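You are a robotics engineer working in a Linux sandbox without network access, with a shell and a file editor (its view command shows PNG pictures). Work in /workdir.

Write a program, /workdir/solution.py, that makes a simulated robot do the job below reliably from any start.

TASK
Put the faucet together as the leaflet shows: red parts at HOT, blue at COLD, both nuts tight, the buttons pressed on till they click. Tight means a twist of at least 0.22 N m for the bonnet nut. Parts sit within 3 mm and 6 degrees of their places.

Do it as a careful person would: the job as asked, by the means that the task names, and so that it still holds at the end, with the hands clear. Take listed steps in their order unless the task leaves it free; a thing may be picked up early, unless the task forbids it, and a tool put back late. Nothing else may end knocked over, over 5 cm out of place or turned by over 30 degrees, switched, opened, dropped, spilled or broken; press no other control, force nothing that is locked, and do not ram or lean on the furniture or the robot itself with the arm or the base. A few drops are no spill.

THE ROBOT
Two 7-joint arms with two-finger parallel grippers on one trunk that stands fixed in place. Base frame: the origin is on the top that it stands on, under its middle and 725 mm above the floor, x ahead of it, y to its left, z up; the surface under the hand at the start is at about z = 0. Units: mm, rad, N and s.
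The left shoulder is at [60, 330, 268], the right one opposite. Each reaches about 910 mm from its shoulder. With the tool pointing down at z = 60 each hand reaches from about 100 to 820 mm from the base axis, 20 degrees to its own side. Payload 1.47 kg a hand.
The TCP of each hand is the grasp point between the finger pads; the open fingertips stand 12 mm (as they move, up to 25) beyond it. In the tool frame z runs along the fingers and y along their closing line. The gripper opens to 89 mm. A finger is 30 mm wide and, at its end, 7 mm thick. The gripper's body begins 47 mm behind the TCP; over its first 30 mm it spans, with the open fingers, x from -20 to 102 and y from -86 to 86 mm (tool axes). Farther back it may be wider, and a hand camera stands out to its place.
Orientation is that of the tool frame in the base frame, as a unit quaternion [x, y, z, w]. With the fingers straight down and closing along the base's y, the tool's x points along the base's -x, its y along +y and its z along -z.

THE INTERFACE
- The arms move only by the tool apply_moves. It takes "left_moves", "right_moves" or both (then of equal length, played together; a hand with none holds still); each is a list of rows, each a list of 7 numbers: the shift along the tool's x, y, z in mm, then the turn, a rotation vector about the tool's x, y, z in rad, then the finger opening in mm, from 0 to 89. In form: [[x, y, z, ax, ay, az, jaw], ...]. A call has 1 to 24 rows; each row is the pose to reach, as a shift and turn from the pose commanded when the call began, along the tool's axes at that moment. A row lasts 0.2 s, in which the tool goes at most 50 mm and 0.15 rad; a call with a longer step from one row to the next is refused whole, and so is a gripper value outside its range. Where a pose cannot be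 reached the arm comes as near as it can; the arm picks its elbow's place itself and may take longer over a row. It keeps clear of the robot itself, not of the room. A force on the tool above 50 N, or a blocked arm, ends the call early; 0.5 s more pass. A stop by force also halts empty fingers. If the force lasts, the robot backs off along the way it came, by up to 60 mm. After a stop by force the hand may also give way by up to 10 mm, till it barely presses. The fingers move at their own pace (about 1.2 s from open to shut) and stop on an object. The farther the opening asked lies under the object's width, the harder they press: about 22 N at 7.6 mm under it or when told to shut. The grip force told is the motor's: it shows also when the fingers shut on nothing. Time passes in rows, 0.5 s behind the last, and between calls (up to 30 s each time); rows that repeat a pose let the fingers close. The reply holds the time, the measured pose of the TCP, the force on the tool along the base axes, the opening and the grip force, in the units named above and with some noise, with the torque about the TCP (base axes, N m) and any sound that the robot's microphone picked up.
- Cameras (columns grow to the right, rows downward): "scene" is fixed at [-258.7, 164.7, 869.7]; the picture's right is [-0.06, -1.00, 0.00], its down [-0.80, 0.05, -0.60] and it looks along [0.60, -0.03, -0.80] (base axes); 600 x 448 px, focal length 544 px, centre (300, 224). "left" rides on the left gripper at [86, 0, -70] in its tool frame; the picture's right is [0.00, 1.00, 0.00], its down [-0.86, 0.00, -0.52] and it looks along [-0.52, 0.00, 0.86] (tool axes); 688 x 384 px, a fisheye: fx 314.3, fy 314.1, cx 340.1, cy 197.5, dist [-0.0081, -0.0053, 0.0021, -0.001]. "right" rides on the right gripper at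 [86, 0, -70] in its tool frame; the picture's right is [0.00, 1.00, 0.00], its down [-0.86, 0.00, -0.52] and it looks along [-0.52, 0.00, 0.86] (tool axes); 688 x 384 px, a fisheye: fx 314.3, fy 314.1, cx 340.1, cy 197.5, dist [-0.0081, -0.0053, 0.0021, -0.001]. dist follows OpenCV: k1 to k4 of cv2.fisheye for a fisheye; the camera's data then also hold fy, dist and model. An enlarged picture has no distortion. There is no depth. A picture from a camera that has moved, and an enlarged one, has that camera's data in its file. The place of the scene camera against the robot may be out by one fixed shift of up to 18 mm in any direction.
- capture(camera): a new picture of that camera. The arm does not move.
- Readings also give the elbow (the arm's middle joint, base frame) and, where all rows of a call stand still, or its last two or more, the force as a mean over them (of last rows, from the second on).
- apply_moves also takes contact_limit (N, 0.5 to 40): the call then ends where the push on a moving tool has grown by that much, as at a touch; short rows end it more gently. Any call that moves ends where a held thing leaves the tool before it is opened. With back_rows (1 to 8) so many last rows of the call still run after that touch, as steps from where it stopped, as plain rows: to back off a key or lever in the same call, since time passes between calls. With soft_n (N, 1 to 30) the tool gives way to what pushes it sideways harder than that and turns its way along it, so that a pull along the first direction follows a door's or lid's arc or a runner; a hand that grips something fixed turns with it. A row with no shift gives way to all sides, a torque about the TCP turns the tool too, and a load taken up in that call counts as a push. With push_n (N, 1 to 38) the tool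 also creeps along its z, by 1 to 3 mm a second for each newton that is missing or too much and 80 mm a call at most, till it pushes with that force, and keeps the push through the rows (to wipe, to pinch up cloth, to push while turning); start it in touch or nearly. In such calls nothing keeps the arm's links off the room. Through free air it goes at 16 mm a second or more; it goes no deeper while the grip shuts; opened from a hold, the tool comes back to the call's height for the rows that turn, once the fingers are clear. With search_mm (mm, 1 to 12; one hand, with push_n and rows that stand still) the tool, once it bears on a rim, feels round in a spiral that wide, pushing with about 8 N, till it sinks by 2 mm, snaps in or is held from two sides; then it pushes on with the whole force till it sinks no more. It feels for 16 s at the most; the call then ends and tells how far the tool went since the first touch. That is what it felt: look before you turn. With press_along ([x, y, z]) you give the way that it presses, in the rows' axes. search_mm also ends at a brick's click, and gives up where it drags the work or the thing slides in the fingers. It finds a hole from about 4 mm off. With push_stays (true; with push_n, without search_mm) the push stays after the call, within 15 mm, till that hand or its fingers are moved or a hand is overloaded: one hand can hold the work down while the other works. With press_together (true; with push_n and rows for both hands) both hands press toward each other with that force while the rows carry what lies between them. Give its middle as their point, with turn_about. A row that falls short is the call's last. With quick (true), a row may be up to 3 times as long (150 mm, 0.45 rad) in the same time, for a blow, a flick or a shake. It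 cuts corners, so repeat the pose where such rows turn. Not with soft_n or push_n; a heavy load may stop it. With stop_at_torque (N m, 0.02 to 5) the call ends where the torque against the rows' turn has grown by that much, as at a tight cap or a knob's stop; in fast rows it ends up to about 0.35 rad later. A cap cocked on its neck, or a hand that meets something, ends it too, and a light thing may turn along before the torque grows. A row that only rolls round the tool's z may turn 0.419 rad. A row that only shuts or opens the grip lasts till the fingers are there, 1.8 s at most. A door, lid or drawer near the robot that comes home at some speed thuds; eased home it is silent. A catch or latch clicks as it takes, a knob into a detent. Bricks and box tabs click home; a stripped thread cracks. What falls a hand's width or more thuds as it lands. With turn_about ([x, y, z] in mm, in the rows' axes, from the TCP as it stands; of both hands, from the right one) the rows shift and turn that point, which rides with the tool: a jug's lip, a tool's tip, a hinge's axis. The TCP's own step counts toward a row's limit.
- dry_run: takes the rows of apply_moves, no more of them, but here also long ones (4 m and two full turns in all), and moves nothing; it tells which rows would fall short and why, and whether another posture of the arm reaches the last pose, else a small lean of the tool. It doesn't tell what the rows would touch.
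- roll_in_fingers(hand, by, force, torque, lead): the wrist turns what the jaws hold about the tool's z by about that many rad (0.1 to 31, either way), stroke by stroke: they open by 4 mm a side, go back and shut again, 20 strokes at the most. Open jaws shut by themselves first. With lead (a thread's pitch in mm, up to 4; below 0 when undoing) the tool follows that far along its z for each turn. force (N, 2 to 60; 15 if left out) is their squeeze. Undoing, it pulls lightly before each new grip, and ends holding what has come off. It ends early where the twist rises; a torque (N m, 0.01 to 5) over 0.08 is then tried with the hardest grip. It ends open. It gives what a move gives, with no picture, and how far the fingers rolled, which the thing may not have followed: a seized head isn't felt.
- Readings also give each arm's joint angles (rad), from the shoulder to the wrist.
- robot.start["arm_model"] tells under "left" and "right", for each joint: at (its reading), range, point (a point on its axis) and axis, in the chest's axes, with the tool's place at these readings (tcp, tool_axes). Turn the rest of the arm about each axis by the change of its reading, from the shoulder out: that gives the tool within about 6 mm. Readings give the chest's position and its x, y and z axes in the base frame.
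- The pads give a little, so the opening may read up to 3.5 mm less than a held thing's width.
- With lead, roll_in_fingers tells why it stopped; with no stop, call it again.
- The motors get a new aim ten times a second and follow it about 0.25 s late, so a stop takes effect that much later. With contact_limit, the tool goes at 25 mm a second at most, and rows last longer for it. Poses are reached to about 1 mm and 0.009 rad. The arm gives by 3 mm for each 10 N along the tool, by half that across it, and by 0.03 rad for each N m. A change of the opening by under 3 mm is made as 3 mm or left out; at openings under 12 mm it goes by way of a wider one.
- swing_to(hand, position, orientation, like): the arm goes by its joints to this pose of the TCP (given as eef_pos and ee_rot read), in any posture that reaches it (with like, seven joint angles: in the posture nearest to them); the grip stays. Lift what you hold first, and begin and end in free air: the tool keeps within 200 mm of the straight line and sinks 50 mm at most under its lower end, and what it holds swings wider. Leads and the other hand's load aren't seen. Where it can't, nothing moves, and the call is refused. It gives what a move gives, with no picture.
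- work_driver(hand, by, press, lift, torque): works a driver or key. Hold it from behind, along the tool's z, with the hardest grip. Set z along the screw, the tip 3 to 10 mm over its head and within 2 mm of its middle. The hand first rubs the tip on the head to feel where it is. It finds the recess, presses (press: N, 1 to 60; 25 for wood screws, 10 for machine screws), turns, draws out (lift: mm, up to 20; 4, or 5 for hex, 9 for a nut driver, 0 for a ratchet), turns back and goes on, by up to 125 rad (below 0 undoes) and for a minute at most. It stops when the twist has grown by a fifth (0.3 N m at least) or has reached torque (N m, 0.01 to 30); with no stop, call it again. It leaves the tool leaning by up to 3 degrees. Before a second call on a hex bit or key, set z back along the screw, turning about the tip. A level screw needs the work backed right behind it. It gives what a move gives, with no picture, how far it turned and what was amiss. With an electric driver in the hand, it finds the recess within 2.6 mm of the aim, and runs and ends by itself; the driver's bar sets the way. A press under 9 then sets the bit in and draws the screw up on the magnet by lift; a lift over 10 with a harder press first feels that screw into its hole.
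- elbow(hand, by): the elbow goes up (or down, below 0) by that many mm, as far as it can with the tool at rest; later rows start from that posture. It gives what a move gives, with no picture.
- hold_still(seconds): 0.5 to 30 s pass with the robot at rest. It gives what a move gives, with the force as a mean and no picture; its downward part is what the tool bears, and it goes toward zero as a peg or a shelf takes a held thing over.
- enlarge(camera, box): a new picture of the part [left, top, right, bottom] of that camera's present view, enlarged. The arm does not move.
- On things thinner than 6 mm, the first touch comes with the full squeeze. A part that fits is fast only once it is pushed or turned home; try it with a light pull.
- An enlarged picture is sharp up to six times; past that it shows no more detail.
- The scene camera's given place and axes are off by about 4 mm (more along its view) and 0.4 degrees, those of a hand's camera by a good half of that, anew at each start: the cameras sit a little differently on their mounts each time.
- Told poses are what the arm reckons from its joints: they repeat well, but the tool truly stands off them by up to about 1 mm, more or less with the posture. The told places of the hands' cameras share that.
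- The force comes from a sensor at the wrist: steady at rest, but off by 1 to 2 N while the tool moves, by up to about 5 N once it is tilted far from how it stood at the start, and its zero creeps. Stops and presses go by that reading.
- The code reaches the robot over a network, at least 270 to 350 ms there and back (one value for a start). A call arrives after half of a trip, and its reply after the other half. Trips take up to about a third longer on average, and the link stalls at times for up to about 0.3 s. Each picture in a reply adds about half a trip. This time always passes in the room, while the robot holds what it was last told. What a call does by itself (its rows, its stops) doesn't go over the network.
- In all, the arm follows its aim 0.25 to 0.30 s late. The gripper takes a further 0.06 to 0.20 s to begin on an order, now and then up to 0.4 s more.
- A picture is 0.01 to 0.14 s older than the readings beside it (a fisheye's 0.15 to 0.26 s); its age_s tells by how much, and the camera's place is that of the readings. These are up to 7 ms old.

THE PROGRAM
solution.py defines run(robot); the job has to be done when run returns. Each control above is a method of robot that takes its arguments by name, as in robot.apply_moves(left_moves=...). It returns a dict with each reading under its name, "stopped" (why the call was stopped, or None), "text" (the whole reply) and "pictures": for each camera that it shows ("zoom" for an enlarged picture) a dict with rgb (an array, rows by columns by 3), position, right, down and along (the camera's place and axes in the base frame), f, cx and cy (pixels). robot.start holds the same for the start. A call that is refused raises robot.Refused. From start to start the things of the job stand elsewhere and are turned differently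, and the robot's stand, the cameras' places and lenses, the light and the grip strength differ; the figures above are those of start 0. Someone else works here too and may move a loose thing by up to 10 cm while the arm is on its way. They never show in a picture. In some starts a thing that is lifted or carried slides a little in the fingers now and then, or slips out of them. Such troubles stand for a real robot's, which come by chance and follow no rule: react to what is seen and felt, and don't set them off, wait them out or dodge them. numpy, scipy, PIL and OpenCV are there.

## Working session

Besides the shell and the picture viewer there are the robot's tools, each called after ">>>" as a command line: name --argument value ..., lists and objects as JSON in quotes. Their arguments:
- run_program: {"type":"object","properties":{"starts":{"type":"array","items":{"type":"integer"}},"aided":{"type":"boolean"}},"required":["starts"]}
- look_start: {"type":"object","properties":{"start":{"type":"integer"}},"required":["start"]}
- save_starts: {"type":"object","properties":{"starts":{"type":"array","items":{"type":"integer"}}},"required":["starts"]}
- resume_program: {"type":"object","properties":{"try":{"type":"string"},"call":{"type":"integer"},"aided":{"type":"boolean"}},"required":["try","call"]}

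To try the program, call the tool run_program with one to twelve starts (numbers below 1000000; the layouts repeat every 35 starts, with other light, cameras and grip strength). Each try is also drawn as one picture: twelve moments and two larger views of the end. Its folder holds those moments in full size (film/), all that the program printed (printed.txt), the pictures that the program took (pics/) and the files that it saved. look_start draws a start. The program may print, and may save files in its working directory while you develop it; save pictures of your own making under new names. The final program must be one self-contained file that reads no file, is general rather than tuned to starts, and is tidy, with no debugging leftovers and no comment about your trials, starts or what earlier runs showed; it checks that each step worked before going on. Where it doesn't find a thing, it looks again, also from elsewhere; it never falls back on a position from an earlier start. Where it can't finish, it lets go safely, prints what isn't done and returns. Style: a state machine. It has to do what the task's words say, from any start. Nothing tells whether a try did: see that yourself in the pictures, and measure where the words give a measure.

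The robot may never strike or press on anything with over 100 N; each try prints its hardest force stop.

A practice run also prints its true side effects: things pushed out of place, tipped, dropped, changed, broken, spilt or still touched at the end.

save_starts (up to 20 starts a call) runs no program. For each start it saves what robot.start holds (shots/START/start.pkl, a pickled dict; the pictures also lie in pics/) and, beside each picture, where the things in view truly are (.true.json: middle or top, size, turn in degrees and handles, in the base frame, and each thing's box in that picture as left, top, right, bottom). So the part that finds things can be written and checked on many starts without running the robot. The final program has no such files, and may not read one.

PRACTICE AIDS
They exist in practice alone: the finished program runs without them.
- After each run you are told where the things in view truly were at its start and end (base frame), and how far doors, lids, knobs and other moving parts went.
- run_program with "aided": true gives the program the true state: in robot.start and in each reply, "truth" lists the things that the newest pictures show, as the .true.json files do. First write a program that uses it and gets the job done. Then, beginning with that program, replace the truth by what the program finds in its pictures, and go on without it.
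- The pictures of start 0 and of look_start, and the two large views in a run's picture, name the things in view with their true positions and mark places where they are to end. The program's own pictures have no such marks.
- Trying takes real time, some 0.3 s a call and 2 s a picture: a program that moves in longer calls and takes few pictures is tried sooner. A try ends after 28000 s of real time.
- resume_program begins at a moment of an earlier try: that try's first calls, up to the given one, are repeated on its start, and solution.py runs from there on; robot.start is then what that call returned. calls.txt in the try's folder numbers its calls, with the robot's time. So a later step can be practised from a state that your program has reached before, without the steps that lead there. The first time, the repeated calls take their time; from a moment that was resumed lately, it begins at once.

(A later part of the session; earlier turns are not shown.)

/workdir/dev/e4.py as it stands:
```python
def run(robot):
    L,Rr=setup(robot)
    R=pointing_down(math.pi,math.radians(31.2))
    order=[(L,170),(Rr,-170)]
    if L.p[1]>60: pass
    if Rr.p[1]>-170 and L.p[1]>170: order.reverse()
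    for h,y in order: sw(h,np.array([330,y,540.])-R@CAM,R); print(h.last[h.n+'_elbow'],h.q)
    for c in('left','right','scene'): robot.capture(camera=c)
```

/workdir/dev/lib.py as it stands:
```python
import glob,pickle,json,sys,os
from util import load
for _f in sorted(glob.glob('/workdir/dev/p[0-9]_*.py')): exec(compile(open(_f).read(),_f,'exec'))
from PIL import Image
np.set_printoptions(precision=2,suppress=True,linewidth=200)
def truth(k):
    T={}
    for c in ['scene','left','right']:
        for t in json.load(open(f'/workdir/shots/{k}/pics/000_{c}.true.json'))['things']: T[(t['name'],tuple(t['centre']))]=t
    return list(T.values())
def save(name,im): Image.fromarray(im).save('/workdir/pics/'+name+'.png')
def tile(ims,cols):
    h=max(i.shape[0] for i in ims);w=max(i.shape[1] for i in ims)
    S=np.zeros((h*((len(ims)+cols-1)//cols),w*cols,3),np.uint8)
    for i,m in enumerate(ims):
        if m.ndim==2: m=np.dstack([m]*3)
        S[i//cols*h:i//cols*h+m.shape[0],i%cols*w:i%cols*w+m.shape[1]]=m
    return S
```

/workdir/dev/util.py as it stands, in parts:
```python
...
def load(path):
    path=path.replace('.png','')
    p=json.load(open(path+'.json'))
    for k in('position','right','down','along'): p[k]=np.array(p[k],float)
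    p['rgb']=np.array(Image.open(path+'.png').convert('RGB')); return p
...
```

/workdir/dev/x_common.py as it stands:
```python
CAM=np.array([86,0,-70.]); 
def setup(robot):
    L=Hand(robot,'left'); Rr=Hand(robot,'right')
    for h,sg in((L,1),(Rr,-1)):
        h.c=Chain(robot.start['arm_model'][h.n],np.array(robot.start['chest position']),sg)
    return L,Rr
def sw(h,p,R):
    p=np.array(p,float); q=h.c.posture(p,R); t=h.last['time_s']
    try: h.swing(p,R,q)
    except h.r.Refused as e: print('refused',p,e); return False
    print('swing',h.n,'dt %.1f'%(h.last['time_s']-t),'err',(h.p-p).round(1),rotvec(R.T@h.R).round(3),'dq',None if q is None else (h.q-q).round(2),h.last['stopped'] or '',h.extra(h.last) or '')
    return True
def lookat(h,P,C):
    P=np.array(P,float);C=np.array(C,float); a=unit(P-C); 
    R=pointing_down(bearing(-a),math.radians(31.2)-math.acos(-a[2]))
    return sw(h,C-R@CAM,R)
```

>>> run_program --starts '[0,1,2,3,4,5,6,7,8,9,10,11]'

```text
start 0: the program ran to its end; ended at 5 s after 5 calls; force stops 0; side effects: none; picture: runs/006_start0/film.png
truly, at the start (base frame, mm): red cartridge middle [526.0, 109.0, 34.0], turned 118.0 degrees; cross handle middle [291.0, 161.0, 12.0], turned 167.0 degrees; blue cartridge middle [418.0, 335.0, 12.0], turned -148.0 degrees; cross handle middle [34.0, -120.0, 12.0], turned -73.0 degrees; pop-up rod middle [547.0, 250.0, 45.0], turned -124.0 degrees; bonnet nut middle [105.0, 95.0, 7.0], turned 137.0 degrees; red index button middle [163.0, -163.0, 6.0], turned 124.0 degrees; bonnet nut middle [166.0, -85.0, 7.0], turned -114.0 degrees; blue index button middle [181.0, -272.0, 6.0], turned 154.0 degrees; leaflet middle [588.0, -91.0, 133.0], turned -149.0 degrees; drilled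 block middle [523.0, 267.0, 20.0], turned -124.0 degrees
truly, at the end (base frame, mm): red cartridge middle [526.0, 109.0, 34.0], turned 118.0 degrees; cross handle middle [291.0, 161.0, 12.0], turned 167.0 degrees; blue cartridge middle [418.0, 335.0, 12.0], turned -148.0 degrees; cross handle middle [34.0, -120.0, 12.0], turned -73.0 degrees; pop-up rod middle [547.0, 250.0, 45.0], turned -124.0 degrees; bonnet nut middle [105.0, 95.0, 7.0], turned 137.0 degrees; red index button middle [163.0, -163.0, 6.0], turned 124.0 degrees; bonnet nut middle [166.0, -85.0, 7.0], turned -114.0 degrees; blue index button middle [181.0, -272.0, 6.0], turned 154.0 degrees; leaflet middle [588.0, -91.0, 133.0], turned -149.0 degrees
swing right dt 1.7 err [-0.1 -0.1 -0.3] [-0.004 -0.006  0.001] dq [ 0.1  -0.   -0.11  0.01  0.   -0.   -0.  ]  
[123.0, -307.0, 558.0] [ 0.436  0.052 -0.112  1.379  0.218  2.217 -2.73 ]
swing left dt 3.7 err [ 0.7 -0.4  0. ] [ 0.001 -0.002 -0.002] dq [ 0.06  0.   -0.06 -0.    0.   -0.   -0.  ]  
[125.0, 306.9, 558.1] [ 0.393  0.058 -0.065  1.37   0.215  2.22  -2.726]

start 1: the program ran to its end; ended at 5 s after 5 calls; force stops 0; side effects: none; picture: runs/006_start1/film.png
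truly, at the start (base frame, mm): red cartridge middle [261.0, 140.0, 34.0], turned 116.0 degrees; cross handle middle [92.0, 66.0, 12.0], turned -136.0 degrees; blue cartridge middle [555.0, 72.0, 34.0], turned -99.0 degrees; cross handle middle [113.0, -85.0, 12.0], turned -32.0 degrees; pop-up rod middle [479.0, 304.0, 45.0], turned -157.0 degrees; bonnet nut middle [217.0, 92.0, 7.0], turned 6.0 degrees; red index button middle [367.0, -60.0, 6.0], turned -32.0 degrees; bonnet nut middle [219.0, -73.0, 7.0], turned -28.0 degrees; blue index button middle [332.0, -195.0, 6.0], turned 98.0 degrees; drilled block middle [468.0, 332.0, 20.0], turned -157.0 degrees; leaflet middle [642.0, -61.0, 133.0], turned -140.0 degrees
truly, at the end (base frame, mm): red cartridge middle [261.0, 140.0, 34.0], turned 116.0 degrees; cross handle middle [92.0, 66.0, 12.0], turned -136.0 degrees; blue cartridge middle [555.0, 72.0, 34.0], turned -99.0 degrees; cross handle middle [113.0, -85.0, 12.0], turned -32.0 degrees; pop-up rod middle [479.0, 304.0, 45.0], turned -157.0 degrees; bonnet nut middle [217.0, 92.0, 7.0], turned 6.0 degrees; red index button middle [367.0, -60.0, 6.0], turned -32.0 degrees; bonnet nut middle [219.0, -73.0, 7.0], turned -28.0 degrees; blue index button middle [332.0, -195.0, 6.0], turned 98.0 degrees
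swing right dt 1.7 err [ 0.6 -0.8 -0.2] [0.002 0.    0.001] dq [ 0.13  0.   -0.14 -0.    0.01  0.   -0.01]  
[125.1, -306.1, 557.0] [ 0.461  0.059 -0.14   1.37   0.218  2.224 -2.731]
swing left dt 3.6 err [ 0.4 -0.3  0.2] [-0.004  0.     0.001] dq [ 0.09  0.   -0.09 -0.01  0.    0.   -0.  ]  
[126.0, 306.1, 556.9] [ 0.421  0.061 -0.093  1.367  0.215  2.225 -2.73 ]

start 2: the program ran to its end; ended at 6 s after 5 calls; force stops 0; side effects: none; picture: runs/006_start2/film.png
truly, at the start (base frame, mm): red cartridge middle [368.0, 37.0, 34.0], turned -150.0 degrees; cross handle middle [264.0, -186.0, 12.0], turned -5.0 degrees; blue cartridge middle [435.0, -324.0, 34.0], turned 158.0 degrees; cross handle middle [655.0, -348.0, 12.0], turned 134.0 degrees; pop-up rod middle [209.0, -52.0, 45.0], turned -59.0 degrees; bonnet nut middle [537.0, -295.0, 7.0], turned 118.0 degrees; red index button middle [531.0, -94.0, 6.0], turned 139.0 degrees; bonnet nut middle [484.0, -417.0, 7.0], turned -62.0 degrees; blue index button middle [614.0, -193.0, 6.0], turned 59.0 degrees; leaflet middle [591.0, 76.0, 133.0], turned -56.0 degrees; drilled block middle [184.0, -67.0, 20.0], turned -59.0 degrees
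truly, at the end (base frame, mm): red cartridge middle [368.0, 37.0, 34.0], turned -150.0 degrees; cross handle middle [264.0, -186.0, 12.0], turned -5.0 degrees; blue cartridge middle [435.0, -324.0, 34.0], turned 158.0 degrees; cross handle middle [655.0, -348.0, 12.0], turned 134.0 degrees; pop-up rod middle [209.0, -52.0, 45.0], turned -59.0 degrees; bonnet nut middle [537.0, -295.0, 7.0], turned 118.0 degrees; red index button middle [531.0, -94.0, 6.0], turned 139.0 degrees; bonnet nut middle [484.0, -417.0, 7.0], turned -62.0 degrees; blue index button middle [614.0, -193.0, 6.0], turned 59.0 degrees; leaflet middle [591.0, 76.0, 133.0], turned -56.0 degrees
swing left dt 1.9 err [-0.7 -0.2  0.7] [-0.001 -0.004  0.004] dq [ 0.1  -0.   -0.1   0.    0.   -0.   -0.01]  
[123.9, 306.9, 558.1] [ 0.433  0.054 -0.105  1.374  0.216  2.22  -2.731]
swing right dt 4.2 err [ 0.5  0.4 -0.6] [0.001 0.    0.002] dq [ 0.08  0.   -0.08 -0.    0.    0.   -0.  ]  
[124.9, -305.9, 556.9] [ 0.407  0.059 -0.079  1.372  0.215  2.222 -2.726]

start 3: the program ran to its end; ended at 10 s after 5 calls; force stops 0; side effects: none; picture: runs/006_start3/film.png
truly, at the start (base frame, mm): red cartridge middle [313.0, -178.0, 34.0], turned -109.0 degrees; cross handle middle [777.0, -217.0, 12.0], turned -109.0 degrees; blue cartridge middle [180.0, 146.0, 34.0], turned -161.0 degrees; cross handle middle [319.0, -285.0, 12.0], turned 180.0 degrees; pop-up rod middle [263.0, 31.0, 45.0], turned -28.0 degrees; bonnet nut middle [477.0, -394.0, 7.0], turned -142.0 degrees; red index button middle [619.0, -217.0, 6.0], turned -60.0 degrees; bonnet nut middle [646.0, -390.0, 7.0], turned 60.0 degrees; blue index button middle [518.0, -419.0, 6.0], turned -135.0 degrees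; leaflet middle [609.0, 32.0, 133.0], turned -55.0 degrees; drilled block middle [249.0, 4.0, 20.0], turned -28.0 degrees
truly, at the end (base frame, mm): red cartridge middle [313.0, -178.0, 34.0], turned -109.0 degrees; cross handle middle [777.0, -217.0, 12.0], turned -109.0 degrees; blue cartridge middle [180.0, 146.0, 34.0], turned -161.0 degrees; cross handle middle [319.0, -285.0, 12.0], turned 180.0 degrees; pop-up rod middle [263.0, 31.0, 45.0], turned -28.0 degrees; bonnet nut middle [477.0, -394.0, 7.0], turned -142.0 degrees; red index button middle [619.0, -217.0, 6.0], turned -60.0 degrees; bonnet nut middle [646.0, -390.0, 7.0], turned 60.0 degrees; blue index button middle [518.0, -419.0, 6.0], turned -135.0 degrees; leaflet middle [609.0, 32.0, 133.0], turned -55.0 degrees
swing left dt 1.8 err [0.  0.8 0.3] [-0.001 -0.004 -0.002] dq [-0.21 -0.    0.22 -0.   -0.01 -0.    0.01]  
[126.0, 310.1, 558.1] [ 0.122  0.056  0.22   1.372  0.204  2.218 -2.714]
swing right dt 8.7 err [ 0.1  0.1 -0.4] [-0.002 -0.004  0.001] dq [-0.06 -0.    0.07  0.   -0.   -0.    0.  ]  
[125.1, -308.9, 558.1] [ 0.267  0.054  0.068  1.377  0.211  2.217 -2.721]

start 4: the program ran to its end; ended at 6 s after 5 calls; force stops 0; side effects: none; picture: runs/006_start4/film.png
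truly, at the start (base frame, mm): red cartridge middle [383.0, 114.0, 34.0], turned -18.0 degrees; cross handle middle [325.0, -295.0, 12.0], turned 53.0 degrees; blue cartridge middle [416.0, 24.0, 34.0], turned 149.0 degrees; cross handle middle [567.0, -269.0, 12.0], turned -89.0 degrees; pop-up rod middle [190.0, -46.0, 45.0], turned -40.0 degrees; bonnet nut middle [333.0, -466.0, 7.0], turned 160.0 degrees; red index button middle [644.0, -319.0, 6.0], turned 65.0 degrees; bonnet nut middle [502.0, -482.0, 7.0], turned 98.0 degrees; blue index button middle [639.0, -236.0, 6.0], turned 120.0 degrees; leaflet middle [644.0, 14.0, 133.0], turned -47.0 degrees; drilled block middle [171.0, -69.0, 20.0], turned -40.0 degrees
truly, at the end (base frame, mm): red cartridge middle [383.0, 114.0, 34.0], turned -18.0 degrees; cross handle middle [325.0, -295.0, 12.0], turned 53.0 degrees; blue cartridge middle [416.0, 24.0, 34.0], turned 149.0 degrees; cross handle middle [567.0, -269.0, 12.0], turned -89.0 degrees; pop-up rod middle [190.0, -46.0, 45.0], turned -40.0 degrees; bonnet nut middle [333.0, -466.0, 7.0], turned 160.0 degrees; red index button middle [644.0, -319.0, 6.0], turned 65.0 degrees; bonnet nut middle [502.0, -482.0, 7.0], turned 98.0 degrees; blue index button middle [639.0, -236.0, 6.0], turned 120.0 degrees
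swing left dt 1.9 err [-0.7  0.1 -0.3] [ 0.001 -0.006  0.002] dq [ 0.12 -0.01 -0.12  0.01  0.   -0.01 -0.01]  
[123.0, 307.0, 558.2] [ 0.45   0.049 -0.124  1.381  0.215  2.215 -2.731]
swing right dt 4.0 err [ 0.2 -0.4  0.4] [ 0.  0. -0.] dq [ 0.1   0.   -0.11 -0.    0.    0.   -0.01]  
[125.0, -305.6, 557.9] [ 0.431  0.058 -0.106  1.37   0.216  2.224 -2.731]

start 5: the program ran to its end; ended at 10 s after 5 calls; force stops 0; side effects: none; picture: runs/006_start5/film.png
truly, at the start (base frame, mm): red cartridge middle [244.0, -172.0, 34.0], turned 78.0 degrees; cross handle middle [315.0, -259.0, 12.0], turned -120.0 degrees; blue cartridge middle [214.0, -217.0, 34.0], turned 49.0 degrees; cross handle middle [287.0, -359.0, 12.0], turned 107.0 degrees; pop-up rod middle [195.0, 60.0, 45.0], turned -60.0 degrees; bonnet nut middle [437.0, -307.0, 7.0], turned -119.0 degrees; red index button middle [551.0, -265.0, 6.0], turned -151.0 degrees; bonnet nut middle [343.0, -476.0, 7.0], turned 89.0 degrees; blue index button middle [595.0, -334.0, 6.0], turned 9.0 degrees; leaflet middle [621.0, 43.0, 133.0], turned -47.0 degrees; drilled block middle [170.0, 45.0, 20.0], turned -60.0 degrees
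truly, at the end (base frame, mm): red cartridge middle [244.0, -172.0, 34.0], turned 78.0 degrees; cross handle middle [315.0, -259.0, 12.0], turned -120.0 degrees; blue cartridge middle [214.0, -217.0, 34.0], turned 49.0 degrees; cross handle middle [287.0, -359.0, 12.0], turned 107.0 degrees; pop-up rod middle [195.0, 60.0, 45.0], turned -60.0 degrees; bonnet nut middle [437.0, -307.0, 7.0], turned -119.0 degrees; red index button middle [551.0, -265.0, 6.0], turned -151.0 degrees; bonnet nut middle [343.0, -476.0, 7.0], turned 89.0 degrees; blue index button middle [595.0, -334.0, 6.0], turned 9.0 degrees
swing left dt 1.7 err [-0.3  0.  -0.1] [ 0.002 -0.004 -0.001] dq [-0.08 -0.    0.08  0.   -0.   -0.    0.01]  
[124.1, 308.8, 558.0] [ 0.255  0.052  0.08   1.377  0.211  2.217 -2.719]
swing right dt 8.6 err [-0.2 -0.1 -0.2] [-0.003 -0.002  0.003] dq [-0.06 -0.    0.06  0.   -0.   -0.    0.01]  
[124.9, -309.0, 557.9] [ 0.271  0.054  0.065  1.375  0.211  2.218 -2.717]

start 6: the program ran to its end; ended at 11 s after 5 calls; force stops 0; side effects: none; picture: runs/006_start6/film.png
truly, at the start (base frame, mm): red cartridge middle [169.0, -165.0, 34.0], turned 174.0 degrees; cross handle middle [318.0, -350.0, 12.0], turned 90.0 degrees; blue cartridge middle [363.0, -2.0, 34.0], turned 171.0 degrees; cross handle middle [601.0, -259.0, 12.0], turned 156.0 degrees; pop-up rod middle [165.0, 80.0, 45.0], turned -26.0 degrees; bonnet nut middle [220.0, -237.0, 7.0], turned 61.0 degrees; red index button middle [428.0, -121.0, 6.0], turned -171.0 degrees; bonnet nut middle [415.0, -316.0, 7.0], turned -68.0 degrees; blue index button middle [462.0, -435.0, 6.0], turned 97.0 degrees; leaflet middle [612.0, -18.0, 133.0], turned -45.0 degrees
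truly, at the end (base frame, mm): red cartridge middle [169.0, -165.0, 34.0], turned 174.0 degrees; cross handle middle [318.0, -350.0, 12.0], turned 90.0 degrees; blue cartridge middle [363.0, -2.0, 34.0], turned 171.0 degrees; cross handle middle [601.0, -259.0, 12.0], turned 156.0 degrees; pop-up rod middle [165.0, 80.0, 45.0], turned -26.0 degrees; bonnet nut middle [220.0, -237.0, 7.0], turned 61.0 degrees; red index button middle [428.0, -121.0, 6.0], turned -171.0 degrees; bonnet nut middle [415.0, -316.0, 7.0], turned -68.0 degrees; blue index button middle [462.0, -435.0, 6.0], turned 97.0 degrees
swing left dt 1.7 err [-0.2  0.1 -0.4] [ 0.002 -0.006  0.001] dq [-0.05 -0.01  0.06  0.01 -0.   -0.01  0.  ]  
[124.0, 308.9, 558.0] [ 0.278  0.052  0.056  1.379  0.211  2.215 -2.723]
swing right dt 8.8 err [-0.1  0.5  0. ] [ 0.     0.002 -0.   ] dq [-0.05  0.    0.05 -0.    0.    0.    0.  ]  
[126.0, -308.0, 557.2] [ 0.286  0.059  0.049  1.37   0.215  2.222 -2.721]

start 7: the program ran to its end; ended at 6 s after 5 calls; force stops 0; side effects: none; picture: runs/006_start7/film.png
truly, at the start (base frame, mm): red cartridge middle [231.0, 123.0, 34.0], turned -41.0 degrees; cross handle middle [230.0, -88.0, 12.0], turned 161.0 degrees; blue cartridge middle [383.0, -109.0, 34.0], turned 88.0 degrees; cross handle middle [288.0, -324.0, 12.0], turned -13.0 degrees; pop-up rod middle [530.0, 219.0, 45.0], turned -126.0 degrees; bonnet nut middle [128.0, 43.0, 7.0], turned 6.0 degrees; red index button middle [230.0, -203.0, 6.0], turned 113.0 degrees; bonnet nut middle [64.0, 82.0, 7.0], turned -41.0 degrees; blue index button middle [204.0, 6.0, 6.0], turned 1.0 degrees; drilled block middle [505.0, 237.0, 20.0], turned -126.0 degrees; leaflet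 middle [661.0, -62.0, 133.0], turned -128.0 degrees
truly, at the end (base frame, mm): red cartridge middle [231.0, 123.0, 34.0], turned -41.0 degrees; cross handle middle [230.0, -88.0, 12.0], turned 161.0 degrees; blue cartridge middle [383.0, -109.0, 34.0], turned 88.0 degrees; cross handle middle [288.0, -324.0, 12.0], turned -13.0 degrees; pop-up rod middle [530.0, 219.0, 45.0], turned -126.0 degrees; bonnet nut middle [128.0, 43.0, 7.0], turned 6.0 degrees; red index button middle [230.0, -203.0, 6.0], turned 113.0 degrees; bonnet nut middle [64.0, 82.0, 7.0], turned -41.0 degrees; blue index button middle [204.0, 6.0, 6.0], turned 1.0 degrees
swing left dt 1.9 err [-0.3  0.3 -0.1] [-0.002 -0.006 -0.001] dq [ 0.12 -0.   -0.12  0.   -0.   -0.   -0.01]  
[123.1, 306.9, 557.9] [ 0.45   0.052 -0.122  1.377  0.213  2.217 -2.731]
swing right dt 4.0 err [ 0.   0.  -0.6] [ 0.001 -0.004  0.002] dq [ 0.2  -0.   -0.21  0.    0.   -0.   -0.01]  
[123.9, -304.9, 558.1] [ 0.529  0.056 -0.206  1.375  0.218  2.22  -2.735]

start 8: the program ran to its end; ended at 11 s after 5 calls; force stops 0; side effects: none; picture: runs/006_start8/film.png
truly, at the start (base frame, mm): red cartridge middle [419.0, 410.0, 34.0], turned -144.0 degrees; cross handle middle [385.0, 288.0, 12.0], turned 103.0 degrees; blue cartridge middle [654.0, 426.0, 34.0], turned 154.0 degrees; cross handle middle [209.0, -169.0, 12.0], turned 134.0 degrees; pop-up rod middle [626.0, 257.0, 45.0], turned -130.0 degrees; bonnet nut middle [327.0, 165.0, 7.0], turned 11.0 degrees; red index button middle [374.0, -35.0, 6.0], turned 130.0 degrees; bonnet nut middle [290.0, 14.0, 7.0], turned 106.0 degrees; blue index button middle [248.0, -62.0, 6.0], turned 74.0 degrees; drilled block middle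 [603.0, 277.0, 20.0], turned -130.0 degrees; leaflet middle [675.0, 3.0, 133.0], turned -139.0 degrees
truly, at the end (base frame, mm): red cartridge middle [419.0, 410.0, 34.0], turned -144.0 degrees; cross handle middle [385.0, 288.0, 12.0], turned 103.0 degrees; blue cartridge middle [654.0, 426.0, 34.0], turned 154.0 degrees; cross handle middle [209.0, -169.0, 12.0], turned 134.0 degrees; pop-up rod middle [626.0, 257.0, 45.0], turned -130.0 degrees; bonnet nut middle [327.0, 165.0, 7.0], turned 11.0 degrees; red index button middle [374.0, -35.0, 6.0], turned 130.0 degrees; bonnet nut middle [290.0, 14.0, 7.0], turned 106.0 degrees; blue index button middle [248.0, -62.0, 6.0], turned 74.0 degrees
swing right dt 1.6 err [ 0.5 -0.8  0.1] [-0.001 -0.002  0.004] dq [ 0.12  0.   -0.13  0.    0.    0.   -0.  ]  
[125.0, -306.0, 558.2] [ 0.454  0.058 -0.131  1.372  0.218  2.224 -2.73 ]
swing left dt 8.9 err [ 0.3 -0.2  0.2] [ 0.    -0.004 -0.   ] dq [-0.08  0.    0.09 -0.   -0.   -0.    0.  ]  
[126.0, 309.0, 557.8] [ 0.25   0.058  0.087  1.372  0.209  2.218 -2.721]

start 9: the program ran to its end; ended at 10 s after 5 calls; force stops 0; side effects: none; picture: runs/006_start9/film.png
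truly, at the start (base frame, mm): red cartridge middle [482.0, 366.0, 34.0], turned 74.0 degrees; cross handle middle [446.0, -60.0, 12.0], turned 109.0 degrees; blue cartridge middle [593.0, 333.0, 34.0], turned -108.0 degrees; cross handle middle [117.0, -75.0, 12.0], turned -97.0 degrees; pop-up rod middle [546.0, 219.0, 45.0], turned -133.0 degrees; bonnet nut middle [263.0, 121.0, 7.0], turned -51.0 degrees; red index button middle [234.0, -63.0, 6.0], turned -152.0 degrees; bonnet nut middle [135.0, 19.0, 7.0], turned 113.0 degrees; blue index button middle [211.0, -96.0, 6.0], turned -64.0 degrees; drilled block middle [524.0, 239.0, 20.0], turned -133.0 degrees; leaflet middle [586.0, -137.0, 133.0], turned -136.0 degrees
truly, at the end (base frame, mm): red cartridge middle [482.0, 366.0, 34.0], turned 74.0 degrees; cross handle middle [446.0, -60.0, 12.0], turned 109.0 degrees; blue cartridge middle [593.0, 333.0, 34.0], turned -108.0 degrees; cross handle middle [117.0, -75.0, 12.0], turned -97.0 degrees; pop-up rod middle [546.0, 219.0, 45.0], turned -133.0 degrees; bonnet nut middle [263.0, 121.0, 7.0], turned -51.0 degrees; red index button middle [234.0, -63.0, 6.0], turned -152.0 degrees; bonnet nut middle [135.0, 19.0, 7.0], turned 113.0 degrees; blue index button middle [211.0, -96.0, 6.0], turned -64.0 degrees; leaflet middle [586.0, -137.0, 133.0], turned -136.0 degrees
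swing right dt 1.7 err [0.2 0.3 0. ] [-0.001 -0.004 -0.002] dq [ 0.09 -0.   -0.09  0.    0.01 -0.   -0.01]  
[125.1, -307.0, 557.9] [ 0.417  0.056 -0.091  1.374  0.218  2.22  -2.731]
swing left dt 8.7 err [-0.5  0.  -0.3] [-0.001  0.    -0.004] dq [ 0.03 -0.   -0.03  0.   -0.    0.    0.  ]  
[125.2, 307.1, 557.9] [ 0.36   0.056 -0.03   1.374  0.213  2.222 -2.721]

start 10: the program ran to its end; ended at 6 s after 5 calls; force stops 0; side effects: none; picture: runs/006_start10/film.png
truly, at the start (base frame, mm): red cartridge middle [205.0, -259.0, 34.0], turned 104.0 degrees; cross handle middle [524.0, -82.0, 12.0], turned 152.0 degrees; blue cartridge middle [318.0, -52.0, 34.0], turned 80.0 degrees; cross handle middle [295.0, -308.0, 12.0], turned 54.0 degrees; pop-up rod middle [209.0, 30.0, 45.0], turned -66.0 degrees; bonnet nut middle [502.0, -318.0, 7.0], turned -161.0 degrees; red index button middle [582.0, -198.0, 6.0], turned -33.0 degrees; bonnet nut middle [608.0, -398.0, 7.0], turned -85.0 degrees; blue index button middle [680.0, -385.0, 6.0], turned 137.0 degrees; drilled block middle [181.0, 18.0, 20.0], turned -66.0 degrees; leaflet middle [615.0, 49.0, 133.0], turned -48.0 degrees
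truly, at the end (base frame, mm): red cartridge middle [205.0, -259.0, 34.0], turned 104.0 degrees; cross handle middle [524.0, -82.0, 12.0], turned 152.0 degrees; blue cartridge middle [318.0, -52.0, 34.0], turned 80.0 degrees; cross handle middle [295.0, -308.0, 12.0], turned 54.0 degrees; pop-up rod middle [209.0, 30.0, 45.0], turned -66.0 degrees; bonnet nut middle [502.0, -318.0, 7.0], turned -161.0 degrees; red index button middle [582.0, -198.0, 6.0], turned -33.0 degrees; bonnet nut middle [608.0, -398.0, 7.0], turned -85.0 degrees; blue index button middle [680.0, -385.0, 6.0], turned 137.0 degrees; leaflet middle [615.0, 49.0, 133.0], turned -48.0 degrees
swing left dt 1.7 err [-0.4  0.2 -0.1] [ 0.004 -0.004  0.001] dq [ 0.15 -0.   -0.16  0.    0.01 -0.   -0.01]  
[124.0, 306.0, 558.0] [ 0.478  0.052 -0.155  1.377  0.22   2.218 -2.733]
swing right dt 3.7 err [ 0.1 -0.2  0.3] [ 0.004 -0.002  0.001] dq [ 0.1  0.  -0.1 -0.  -0.   0.  -0. ]  
[125.1, -306.1, 558.0] [ 0.431  0.058 -0.103  1.368  0.213  2.224 -2.728]

start 11: the program ran to its end; ended at 5 s after 5 calls; force stops 0; side effects: none; picture: runs/006_start11/film.png
truly, at the start (base frame, mm): red cartridge middle [298.0, 291.0, 34.0], turned -12.0 degrees; cross handle middle [438.0, -33.0, 12.0], turned -128.0 degrees; blue cartridge middle [217.0, 134.0, 34.0], turned 13.0 degrees; cross handle middle [155.0, 18.0, 12.0], turned 73.0 degrees; pop-up rod middle [558.0, 210.0, 45.0], turned -160.0 degrees; bonnet nut middle [200.0, -55.0, 7.0], turned -141.0 degrees; red index button middle [317.0, -128.0, 6.0], turned -113.0 degrees; bonnet nut middle [135.0, -192.0, 7.0], turned -37.0 degrees; blue index button middle [283.0, -174.0, 6.0], turned 59.0 degrees; leaflet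 middle [657.0, -63.0, 133.0], turned -137.0 degrees; drilled block middle [548.0, 238.0, 20.0], turned -160.0 degrees
truly, at the end (base frame, mm): red cartridge middle [298.0, 291.0, 34.0], turned -12.0 degrees; cross handle middle [438.0, -33.0, 12.0], turned -128.0 degrees; blue cartridge middle [217.0, 134.0, 34.0], turned 13.0 degrees; cross handle middle [155.0, 18.0, 12.0], turned 73.0 degrees; pop-up rod middle [558.0, 210.0, 45.0], turned -160.0 degrees; bonnet nut middle [200.0, -55.0, 7.0], turned -141.0 degrees; red index button middle [317.0, -128.0, 6.0], turned -113.0 degrees; bonnet nut middle [135.0, -192.0, 7.0], turned -37.0 degrees; blue index button middle [283.0, -174.0, 6.0], turned 59.0 degrees
swing right dt 1.8 err [ 0.3  0.1 -0.2] [-0.002 -0.004 -0.001] dq [ 0.14 -0.   -0.15  0.    0.   -0.   -0.01]  
[124.2, -305.8, 558.0] [ 0.473  0.056 -0.15   1.374  0.218  2.218 -2.733]
swing left dt 3.6 err [-0.3  0.2  0.2] [ 0.001 -0.006 -0.002] dq [ 0.1  -0.01 -0.1   0.    0.   -0.   -0.  ]  
[123.9, 307.1, 558.0] [ 0.429  0.052 -0.103  1.375  0.215  2.218 -2.728]
```

```bash
cd /workdir; ls runs; cat runs/*_start6/printed.txt
```

```text
002_start0
003_start0
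004_start0
005_start0
006_start0
006_start1
006_start10
006_start11
006_start2
006_start3
006_start4
006_start5
006_start6
006_start7
006_start8
006_start9
swing left dt 1.7 err [-0.2  0.1 -0.4] [ 0.002 -0.006  0.001] dq [-0.05 -0.01  0.06  0.01 -0.   -0.01  0.  ]  
[124.0, 308.9, 558.0] [ 0.278  0.052  0.056  1.379  0.211  2.215 -2.723]
swing right dt 8.8 err [-0.1  0.5  0. ] [ 0.     0.002 -0.   ] dq [-0.05  0.    0.05 -0.    0.    0.    0.  ]  
[126.0, -308.0, 557.2] [ 0.286  0.059  0.049  1.37   0.215  2.222 -2.721]
```

```bash
cd /workdir/dev
sed -i 's/^def run(robot):/print=lambda *a:None\ndef run(robot):/' e4.py; cat p1_geom.py p2_kin.py base0.py x_common.py e4.py > ../solution.py
python3 - <<'E'
from lib import *
ims=[]
for k in (0,2,5,6,7,9):
    f=sorted(glob.glob(f'../runs/006_start{k}/pics/*_left.png'))[-1],sorted(glob.glob(f'../runs/006_start{k}/pics/*_right.png'))[-1]
    ims+=[load(x)['rgb'] for x in f]
save('a',cv2.resize(tile(ims[:8],2),None,fx=1,fy=1))
E
```

```text
(no output)
```

>>> run_program --starts '[12,13,14,15,16,17,18,19]'

```text
start 12: the program ran to its end; ended at 6 s after 5 calls; force stops 0; side effects: none; picture: runs/007_start12/film.png
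truly, at the start (base frame, mm): red cartridge middle [192.0, 6.0, 34.0], turned 22.0 degrees; cross handle middle [469.0, 150.0, 12.0], turned 34.0 degrees; blue cartridge middle [331.0, -92.0, 34.0], turned -57.0 degrees; cross handle middle [803.0, -42.0, 12.0], turned 132.0 degrees; pop-up rod middle [184.0, -76.0, 45.0], turned -14.0 degrees; bonnet nut middle [560.0, -266.0, 7.0], turned 18.0 degrees; red index button middle [576.0, 56.0, 6.0], turned -17.0 degrees; bonnet nut middle [660.0, -180.0, 7.0], turned 83.0 degrees; blue index button middle [717.0, 194.0, 6.0], turned -91.0 degrees; leaflet middle [402.0, 330.0, 133.0], turned -1.0 degrees; drilled block middle [177.0, -105.0, 20.0], turned -14.0 degrees
truly, at the end (base frame, mm): red cartridge middle [192.0, 6.0, 34.0], turned 22.0 degrees; cross handle middle [469.0, 150.0, 12.0], turned 34.0 degrees; blue cartridge middle [331.0, -92.0, 34.0], turned -57.0 degrees; cross handle middle [803.0, -42.0, 12.0], turned 132.0 degrees; pop-up rod middle [184.0, -76.0, 45.0], turned -14.0 degrees; bonnet nut middle [560.0, -266.0, 7.0], turned 18.0 degrees; red index button middle [576.0, 56.0, 6.0], turned -17.0 degrees; bonnet nut middle [660.0, -180.0, 7.0], turned 83.0 degrees; blue index button middle [717.0, 194.0, 6.0], turned -91.0 degrees; leaflet middle [402.0, 330.0, 133.0], turned -1.0 degrees

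start 13: the program ran to its end; ended at 5 s after 5 calls; force stops 0; side effects: none; picture: runs/007_start13/film.png
truly, at the start (base frame, mm): red cartridge middle [205.0, 123.0, 34.0], turned 137.0 degrees; cross handle middle [330.0, -201.0, 12.0], turned 11.0 degrees; blue cartridge middle [237.0, 177.0, 34.0], turned -15.0 degrees; cross handle middle [101.0, -87.0, 12.0], turned -96.0 degrees; pop-up rod middle [574.0, 217.0, 45.0], turned -108.0 degrees; bonnet nut middle [158.0, 37.0, 7.0], turned -103.0 degrees; red index button middle [274.0, -71.0, 6.0], turned 151.0 degrees; bonnet nut middle [88.0, 122.0, 7.0], turned 172.0 degrees; blue index button middle [241.0, -95.0, 6.0], turned 25.0 degrees; leaflet middle [616.0, -78.0, 133.0], turned -131.0 degrees; drilled block middle [545.0, 226.0, 20.0], turned -108.0 degrees
truly, at the end (base frame, mm): red cartridge middle [205.0, 123.0, 34.0], turned 137.0 degrees; cross handle middle [330.0, -201.0, 12.0], turned 11.0 degrees; blue cartridge middle [237.0, 177.0, 34.0], turned -15.0 degrees; cross handle middle [101.0, -87.0, 12.0], turned -96.0 degrees; pop-up rod middle [574.0, 217.0, 45.0], turned -108.0 degrees; bonnet nut middle [158.0, 37.0, 7.0], turned -103.0 degrees; red index button middle [274.0, -71.0, 6.0], turned 151.0 degrees; bonnet nut middle [88.0, 122.0, 7.0], turned 172.0 degrees; blue index button middle [241.0, -95.0, 6.0], turned 25.0 degrees; leaflet middle [616.0, -78.0, 133.0], turned -131.0 degrees

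start 14: the program ran to its end; ended at 5 s after 5 calls; force stops 0; side effects: none; picture: runs/007_start14/film.png
truly, at the start (base frame, mm): red cartridge middle [300.0, 51.0, 34.0], turned 147.0 degrees; cross handle middle [575.0, -530.0, 12.0], turned -61.0 degrees; blue cartridge middle [363.0, 71.0, 34.0], turned -54.0 degrees; cross handle middle [789.0, -302.0, 12.0], turned 28.0 degrees; pop-up rod middle [198.0, -19.0, 45.0], turned -29.0 degrees; bonnet nut middle [536.0, -357.0, 7.0], turned 139.0 degrees; red index button middle [590.0, -192.0, 6.0], turned -15.0 degrees; bonnet nut middle [604.0, -295.0, 7.0], turned -10.0 degrees; blue index button middle [724.0, -261.0, 6.0], turned 24.0 degrees; leaflet middle [582.0, 102.0, 133.0], turned -58.0 degrees; drilled block middle [184.0, -45.0, 20.0], turned -29.0 degrees
truly, at the end (base frame, mm): red cartridge middle [300.0, 51.0, 34.0], turned 147.0 degrees; cross handle middle [575.0, -530.0, 12.0], turned -61.0 degrees; blue cartridge middle [363.0, 71.0, 34.0], turned -54.0 degrees; cross handle middle [789.0, -302.0, 12.0], turned 28.0 degrees; pop-up rod middle [198.0, -19.0, 45.0], turned -29.0 degrees; bonnet nut middle [536.0, -357.0, 7.0], turned 139.0 degrees; red index button middle [590.0, -192.0, 6.0], turned -15.0 degrees; bonnet nut middle [604.0, -295.0, 7.0], turned -10.0 degrees; blue index button middle [724.0, -261.0, 6.0], turned 24.0 degrees; leaflet middle [582.0, 102.0, 133.0], turned -58.0 degrees

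start 15: the program ran to its end; ended at 6 s after 5 calls; force stops 0; side effects: none; picture: runs/007_start15/film.png
truly, at the start (base frame, mm): red cartridge middle [511.0, 279.0, 34.0], turned 150.0 degrees; cross handle middle [271.0, -30.0, 12.0], turned 28.0 degrees; blue cartridge middle [625.0, 449.0, 34.0], turned 85.0 degrees; cross handle middle [359.0, -182.0, 12.0], turned 146.0 degrees; pop-up rod middle [706.0, 212.0, 45.0], turned -141.0 degrees; bonnet nut middle [258.0, 228.0, 7.0], turned 159.0 degrees; red index button middle [298.0, 34.0, 6.0], turned 55.0 degrees; bonnet nut middle [224.0, 85.0, 7.0], turned -137.0 degrees; blue index button middle [231.0, -183.0, 6.0], turned 114.0 degrees; leaflet middle [679.0, -37.0, 133.0], turned -135.0 degrees; drilled block middle [687.0, 236.0, 20.0], turned -141.0 degrees
truly, at the end (base frame, mm): red cartridge middle [511.0, 279.0, 34.0], turned 150.0 degrees; cross handle middle [271.0, -30.0, 12.0], turned 28.0 degrees; blue cartridge middle [625.0, 449.0, 34.0], turned 85.0 degrees; cross handle middle [359.0, -182.0, 12.0], turned 146.0 degrees; pop-up rod middle [706.0, 212.0, 45.0], turned -141.0 degrees; bonnet nut middle [258.0, 228.0, 7.0], turned 159.0 degrees; red index button middle [298.0, 34.0, 6.0], turned 55.0 degrees; bonnet nut middle [224.0, 85.0, 7.0], turned -137.0 degrees; blue index button middle [231.0, -183.0, 6.0], turned 114.0 degrees

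start 16: the program ran to its end; ended at 11 s after 5 calls; force stops 0; side effects: none; picture: runs/007_start16/film.png
truly, at the start (base frame, mm): red cartridge middle [216.0, -30.0, 34.0], turned 63.0 degrees; cross handle middle [239.0, -277.0, 12.0], turned -77.0 degrees; blue cartridge middle [380.0, -84.0, 34.0], turned -78.0 degrees; cross handle middle [302.0, -516.0, 12.0], turned -3.0 degrees; pop-up rod middle [161.0, -101.0, 45.0], turned -45.0 degrees; bonnet nut middle [497.0, -355.0, 7.0], turned -94.0 degrees; red index button middle [453.0, -176.0, 6.0], turned -173.0 degrees; bonnet nut middle [476.0, -564.0, 7.0], turned 34.0 degrees; blue index button middle [592.0, -343.0, 6.0], turned 101.0 degrees; leaflet middle [558.0, -11.0, 133.0], turned -45.0 degrees
truly, at the end (base frame, mm): red cartridge middle [216.0, -30.0, 34.0], turned 63.0 degrees; cross handle middle [239.0, -277.0, 12.0], turned -77.0 degrees; blue cartridge middle [380.0, -84.0, 34.0], turned -78.0 degrees; cross handle middle [302.0, -516.0, 12.0], turned -3.0 degrees; pop-up rod middle [161.0, -101.0, 45.0], turned -45.0 degrees; bonnet nut middle [497.0, -355.0, 7.0], turned -94.0 degrees; red index button middle [453.0, -176.0, 6.0], turned -173.0 degrees; bonnet nut middle [476.0, -564.0, 7.0], turned 34.0 degrees; blue index button middle [592.0, -343.0, 6.0], turned 101.0 degrees; leaflet middle [558.0, -11.0, 133.0], turned -45.0 degrees

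start 17: the program ran to its end; ended at 6 s after 5 calls; force stops 0; side effects: none; picture: runs/007_start17/film.png
truly, at the start (base frame, mm): red cartridge middle [476.0, -16.0, 34.0], turned -134.0 degrees; cross handle middle [177.0, 75.0, 12.0], turned 26.0 degrees; blue cartridge middle [536.0, 70.0, 34.0], turned 174.0 degrees; cross handle middle [326.0, -94.0, 12.0], turned -81.0 degrees; pop-up rod middle [673.0, 185.0, 45.0], turned -151.0 degrees; bonnet nut middle [338.0, 248.0, 7.0], turned 59.0 degrees; red index button middle [391.0, -47.0, 6.0], turned 15.0 degrees; bonnet nut middle [193.0, 233.0, 7.0], turned 11.0 degrees; blue index button middle [268.0, -180.0, 6.0], turned 12.0 degrees; leaflet middle [600.0, -127.0, 133.0], turned -139.0 degrees; drilled block middle [658.0, 212.0, 20.0], turned -151.0 degrees; chrome polish bottle middle [318.0, -460.0, 85.0], turned -135.0 degrees
truly, at the end (base frame, mm): red cartridge middle [476.0, -16.0, 34.0], turned -134.0 degrees; cross handle middle [177.0, 75.0, 12.0], turned 26.0 degrees; blue cartridge middle [536.0, 70.0, 34.0], turned 174.0 degrees; cross handle middle [326.0, -94.0, 12.0], turned -81.0 degrees; pop-up rod middle [673.0, 185.0, 45.0], turned -151.0 degrees; bonnet nut middle [338.0, 248.0, 7.0], turned 59.0 degrees; red index button middle [391.0, -47.0, 6.0], turned 15.0 degrees; bonnet nut middle [193.0, 233.0, 7.0], turned 11.0 degrees; blue index button middle [268.0, -180.0, 6.0], turned 12.0 degrees; leaflet middle [600.0, -127.0, 133.0], turned -139.0 degrees

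start 18: the program ran to its end; ended at 11 s after 5 calls; force stops 0; side effects: none; picture: runs/007_start18/film.png
truly, at the start (base frame, mm): red cartridge middle [659.0, 354.0, 34.0], turned 38.0 degrees; cross handle middle [256.0, 271.0, 12.0], turned 36.0 degrees; blue cartridge middle [647.0, 290.0, 34.0], turned -41.0 degrees; cross handle middle [260.0, -149.0, 12.0], turned -106.0 degrees; pop-up rod middle [588.0, 252.0, 45.0], turned -118.0 degrees; bonnet nut middle [247.0, -5.0, 7.0], turned 26.0 degrees; red index button middle [317.0, -61.0, 6.0], turned 127.0 degrees; bonnet nut middle [86.0, -53.0, 7.0], turned 122.0 degrees; blue index button middle [282.0, -40.0, 6.0], turned -48.0 degrees; leaflet middle [583.0, -3.0, 133.0], turned -130.0 degrees; drilled block middle [561.0, 266.0, 20.0], turned -118.0 degrees
truly, at the end (base frame, mm): red cartridge middle [659.0, 354.0, 34.0], turned 38.0 degrees; cross handle middle [256.0, 271.0, 12.0], turned 36.0 degrees; blue cartridge middle [647.0, 290.0, 34.0], turned -41.0 degrees; cross handle middle [260.0, -149.0, 12.0], turned -106.0 degrees; pop-up rod middle [588.0, 252.0, 45.0], turned -118.0 degrees; bonnet nut middle [247.0, -5.0, 7.0], turned 26.0 degrees; red index button middle [317.0, -61.0, 6.0], turned 127.0 degrees; bonnet nut middle [86.0, -53.0, 7.0], turned 122.0 degrees; blue index button middle [282.0, -40.0, 6.0], turned -48.0 degrees; leaflet middle [583.0, -3.0, 133.0], turned -130.0 degrees

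start 19: the program ran to its end; ended at 5 s after 5 calls; force stops 0; side effects: none; picture: runs/007_start19/film.png
truly, at the start (base frame, mm): red cartridge middle [575.0, 194.0, 34.0], turned -76.0 degrees; cross handle middle [382.0, -69.0, 12.0], turned -3.0 degrees; blue cartridge middle [226.0, -19.0, 34.0], turned -35.0 degrees; cross handle middle [179.0, -153.0, 12.0], turned 143.0 degrees; pop-up rod middle [504.0, 228.0, 45.0], turned -132.0 degrees; bonnet nut middle [239.0, 180.0, 7.0], turned -146.0 degrees; red index button middle [236.0, -116.0, 6.0], turned -175.0 degrees; bonnet nut middle [101.0, -7.0, 7.0], turned 81.0 degrees; blue index button middle [302.0, -165.0, 6.0], turned -121.0 degrees; drilled block middle [481.0, 248.0, 20.0], turned -132.0 degrees; leaflet middle [605.0, -89.0, 133.0], turned -138.0 degrees
truly, at the end (base frame, mm): red cartridge middle [575.0, 194.0, 34.0], turned -76.0 degrees; cross handle middle [382.0, -69.0, 12.0], turned -3.0 degrees; blue cartridge middle [226.0, -19.0, 34.0], turned -35.0 degrees; cross handle middle [179.0, -153.0, 12.0], turned 143.0 degrees; pop-up rod middle [504.0, 228.0, 45.0], turned -132.0 degrees; bonnet nut middle [239.0, 180.0, 7.0], turned -146.0 degrees; red index button middle [236.0, -116.0, 6.0], turned -175.0 degrees; bonnet nut middle [101.0, -7.0, 7.0], turned 81.0 degrees; blue index button middle [302.0, -165.0, 6.0], turned -121.0 degrees; leaflet middle [605.0, -89.0, 133.0], turned -138.0 degrees; drilled block middle [481.0, 248.0, 20.0], turned -132.0 degrees
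```

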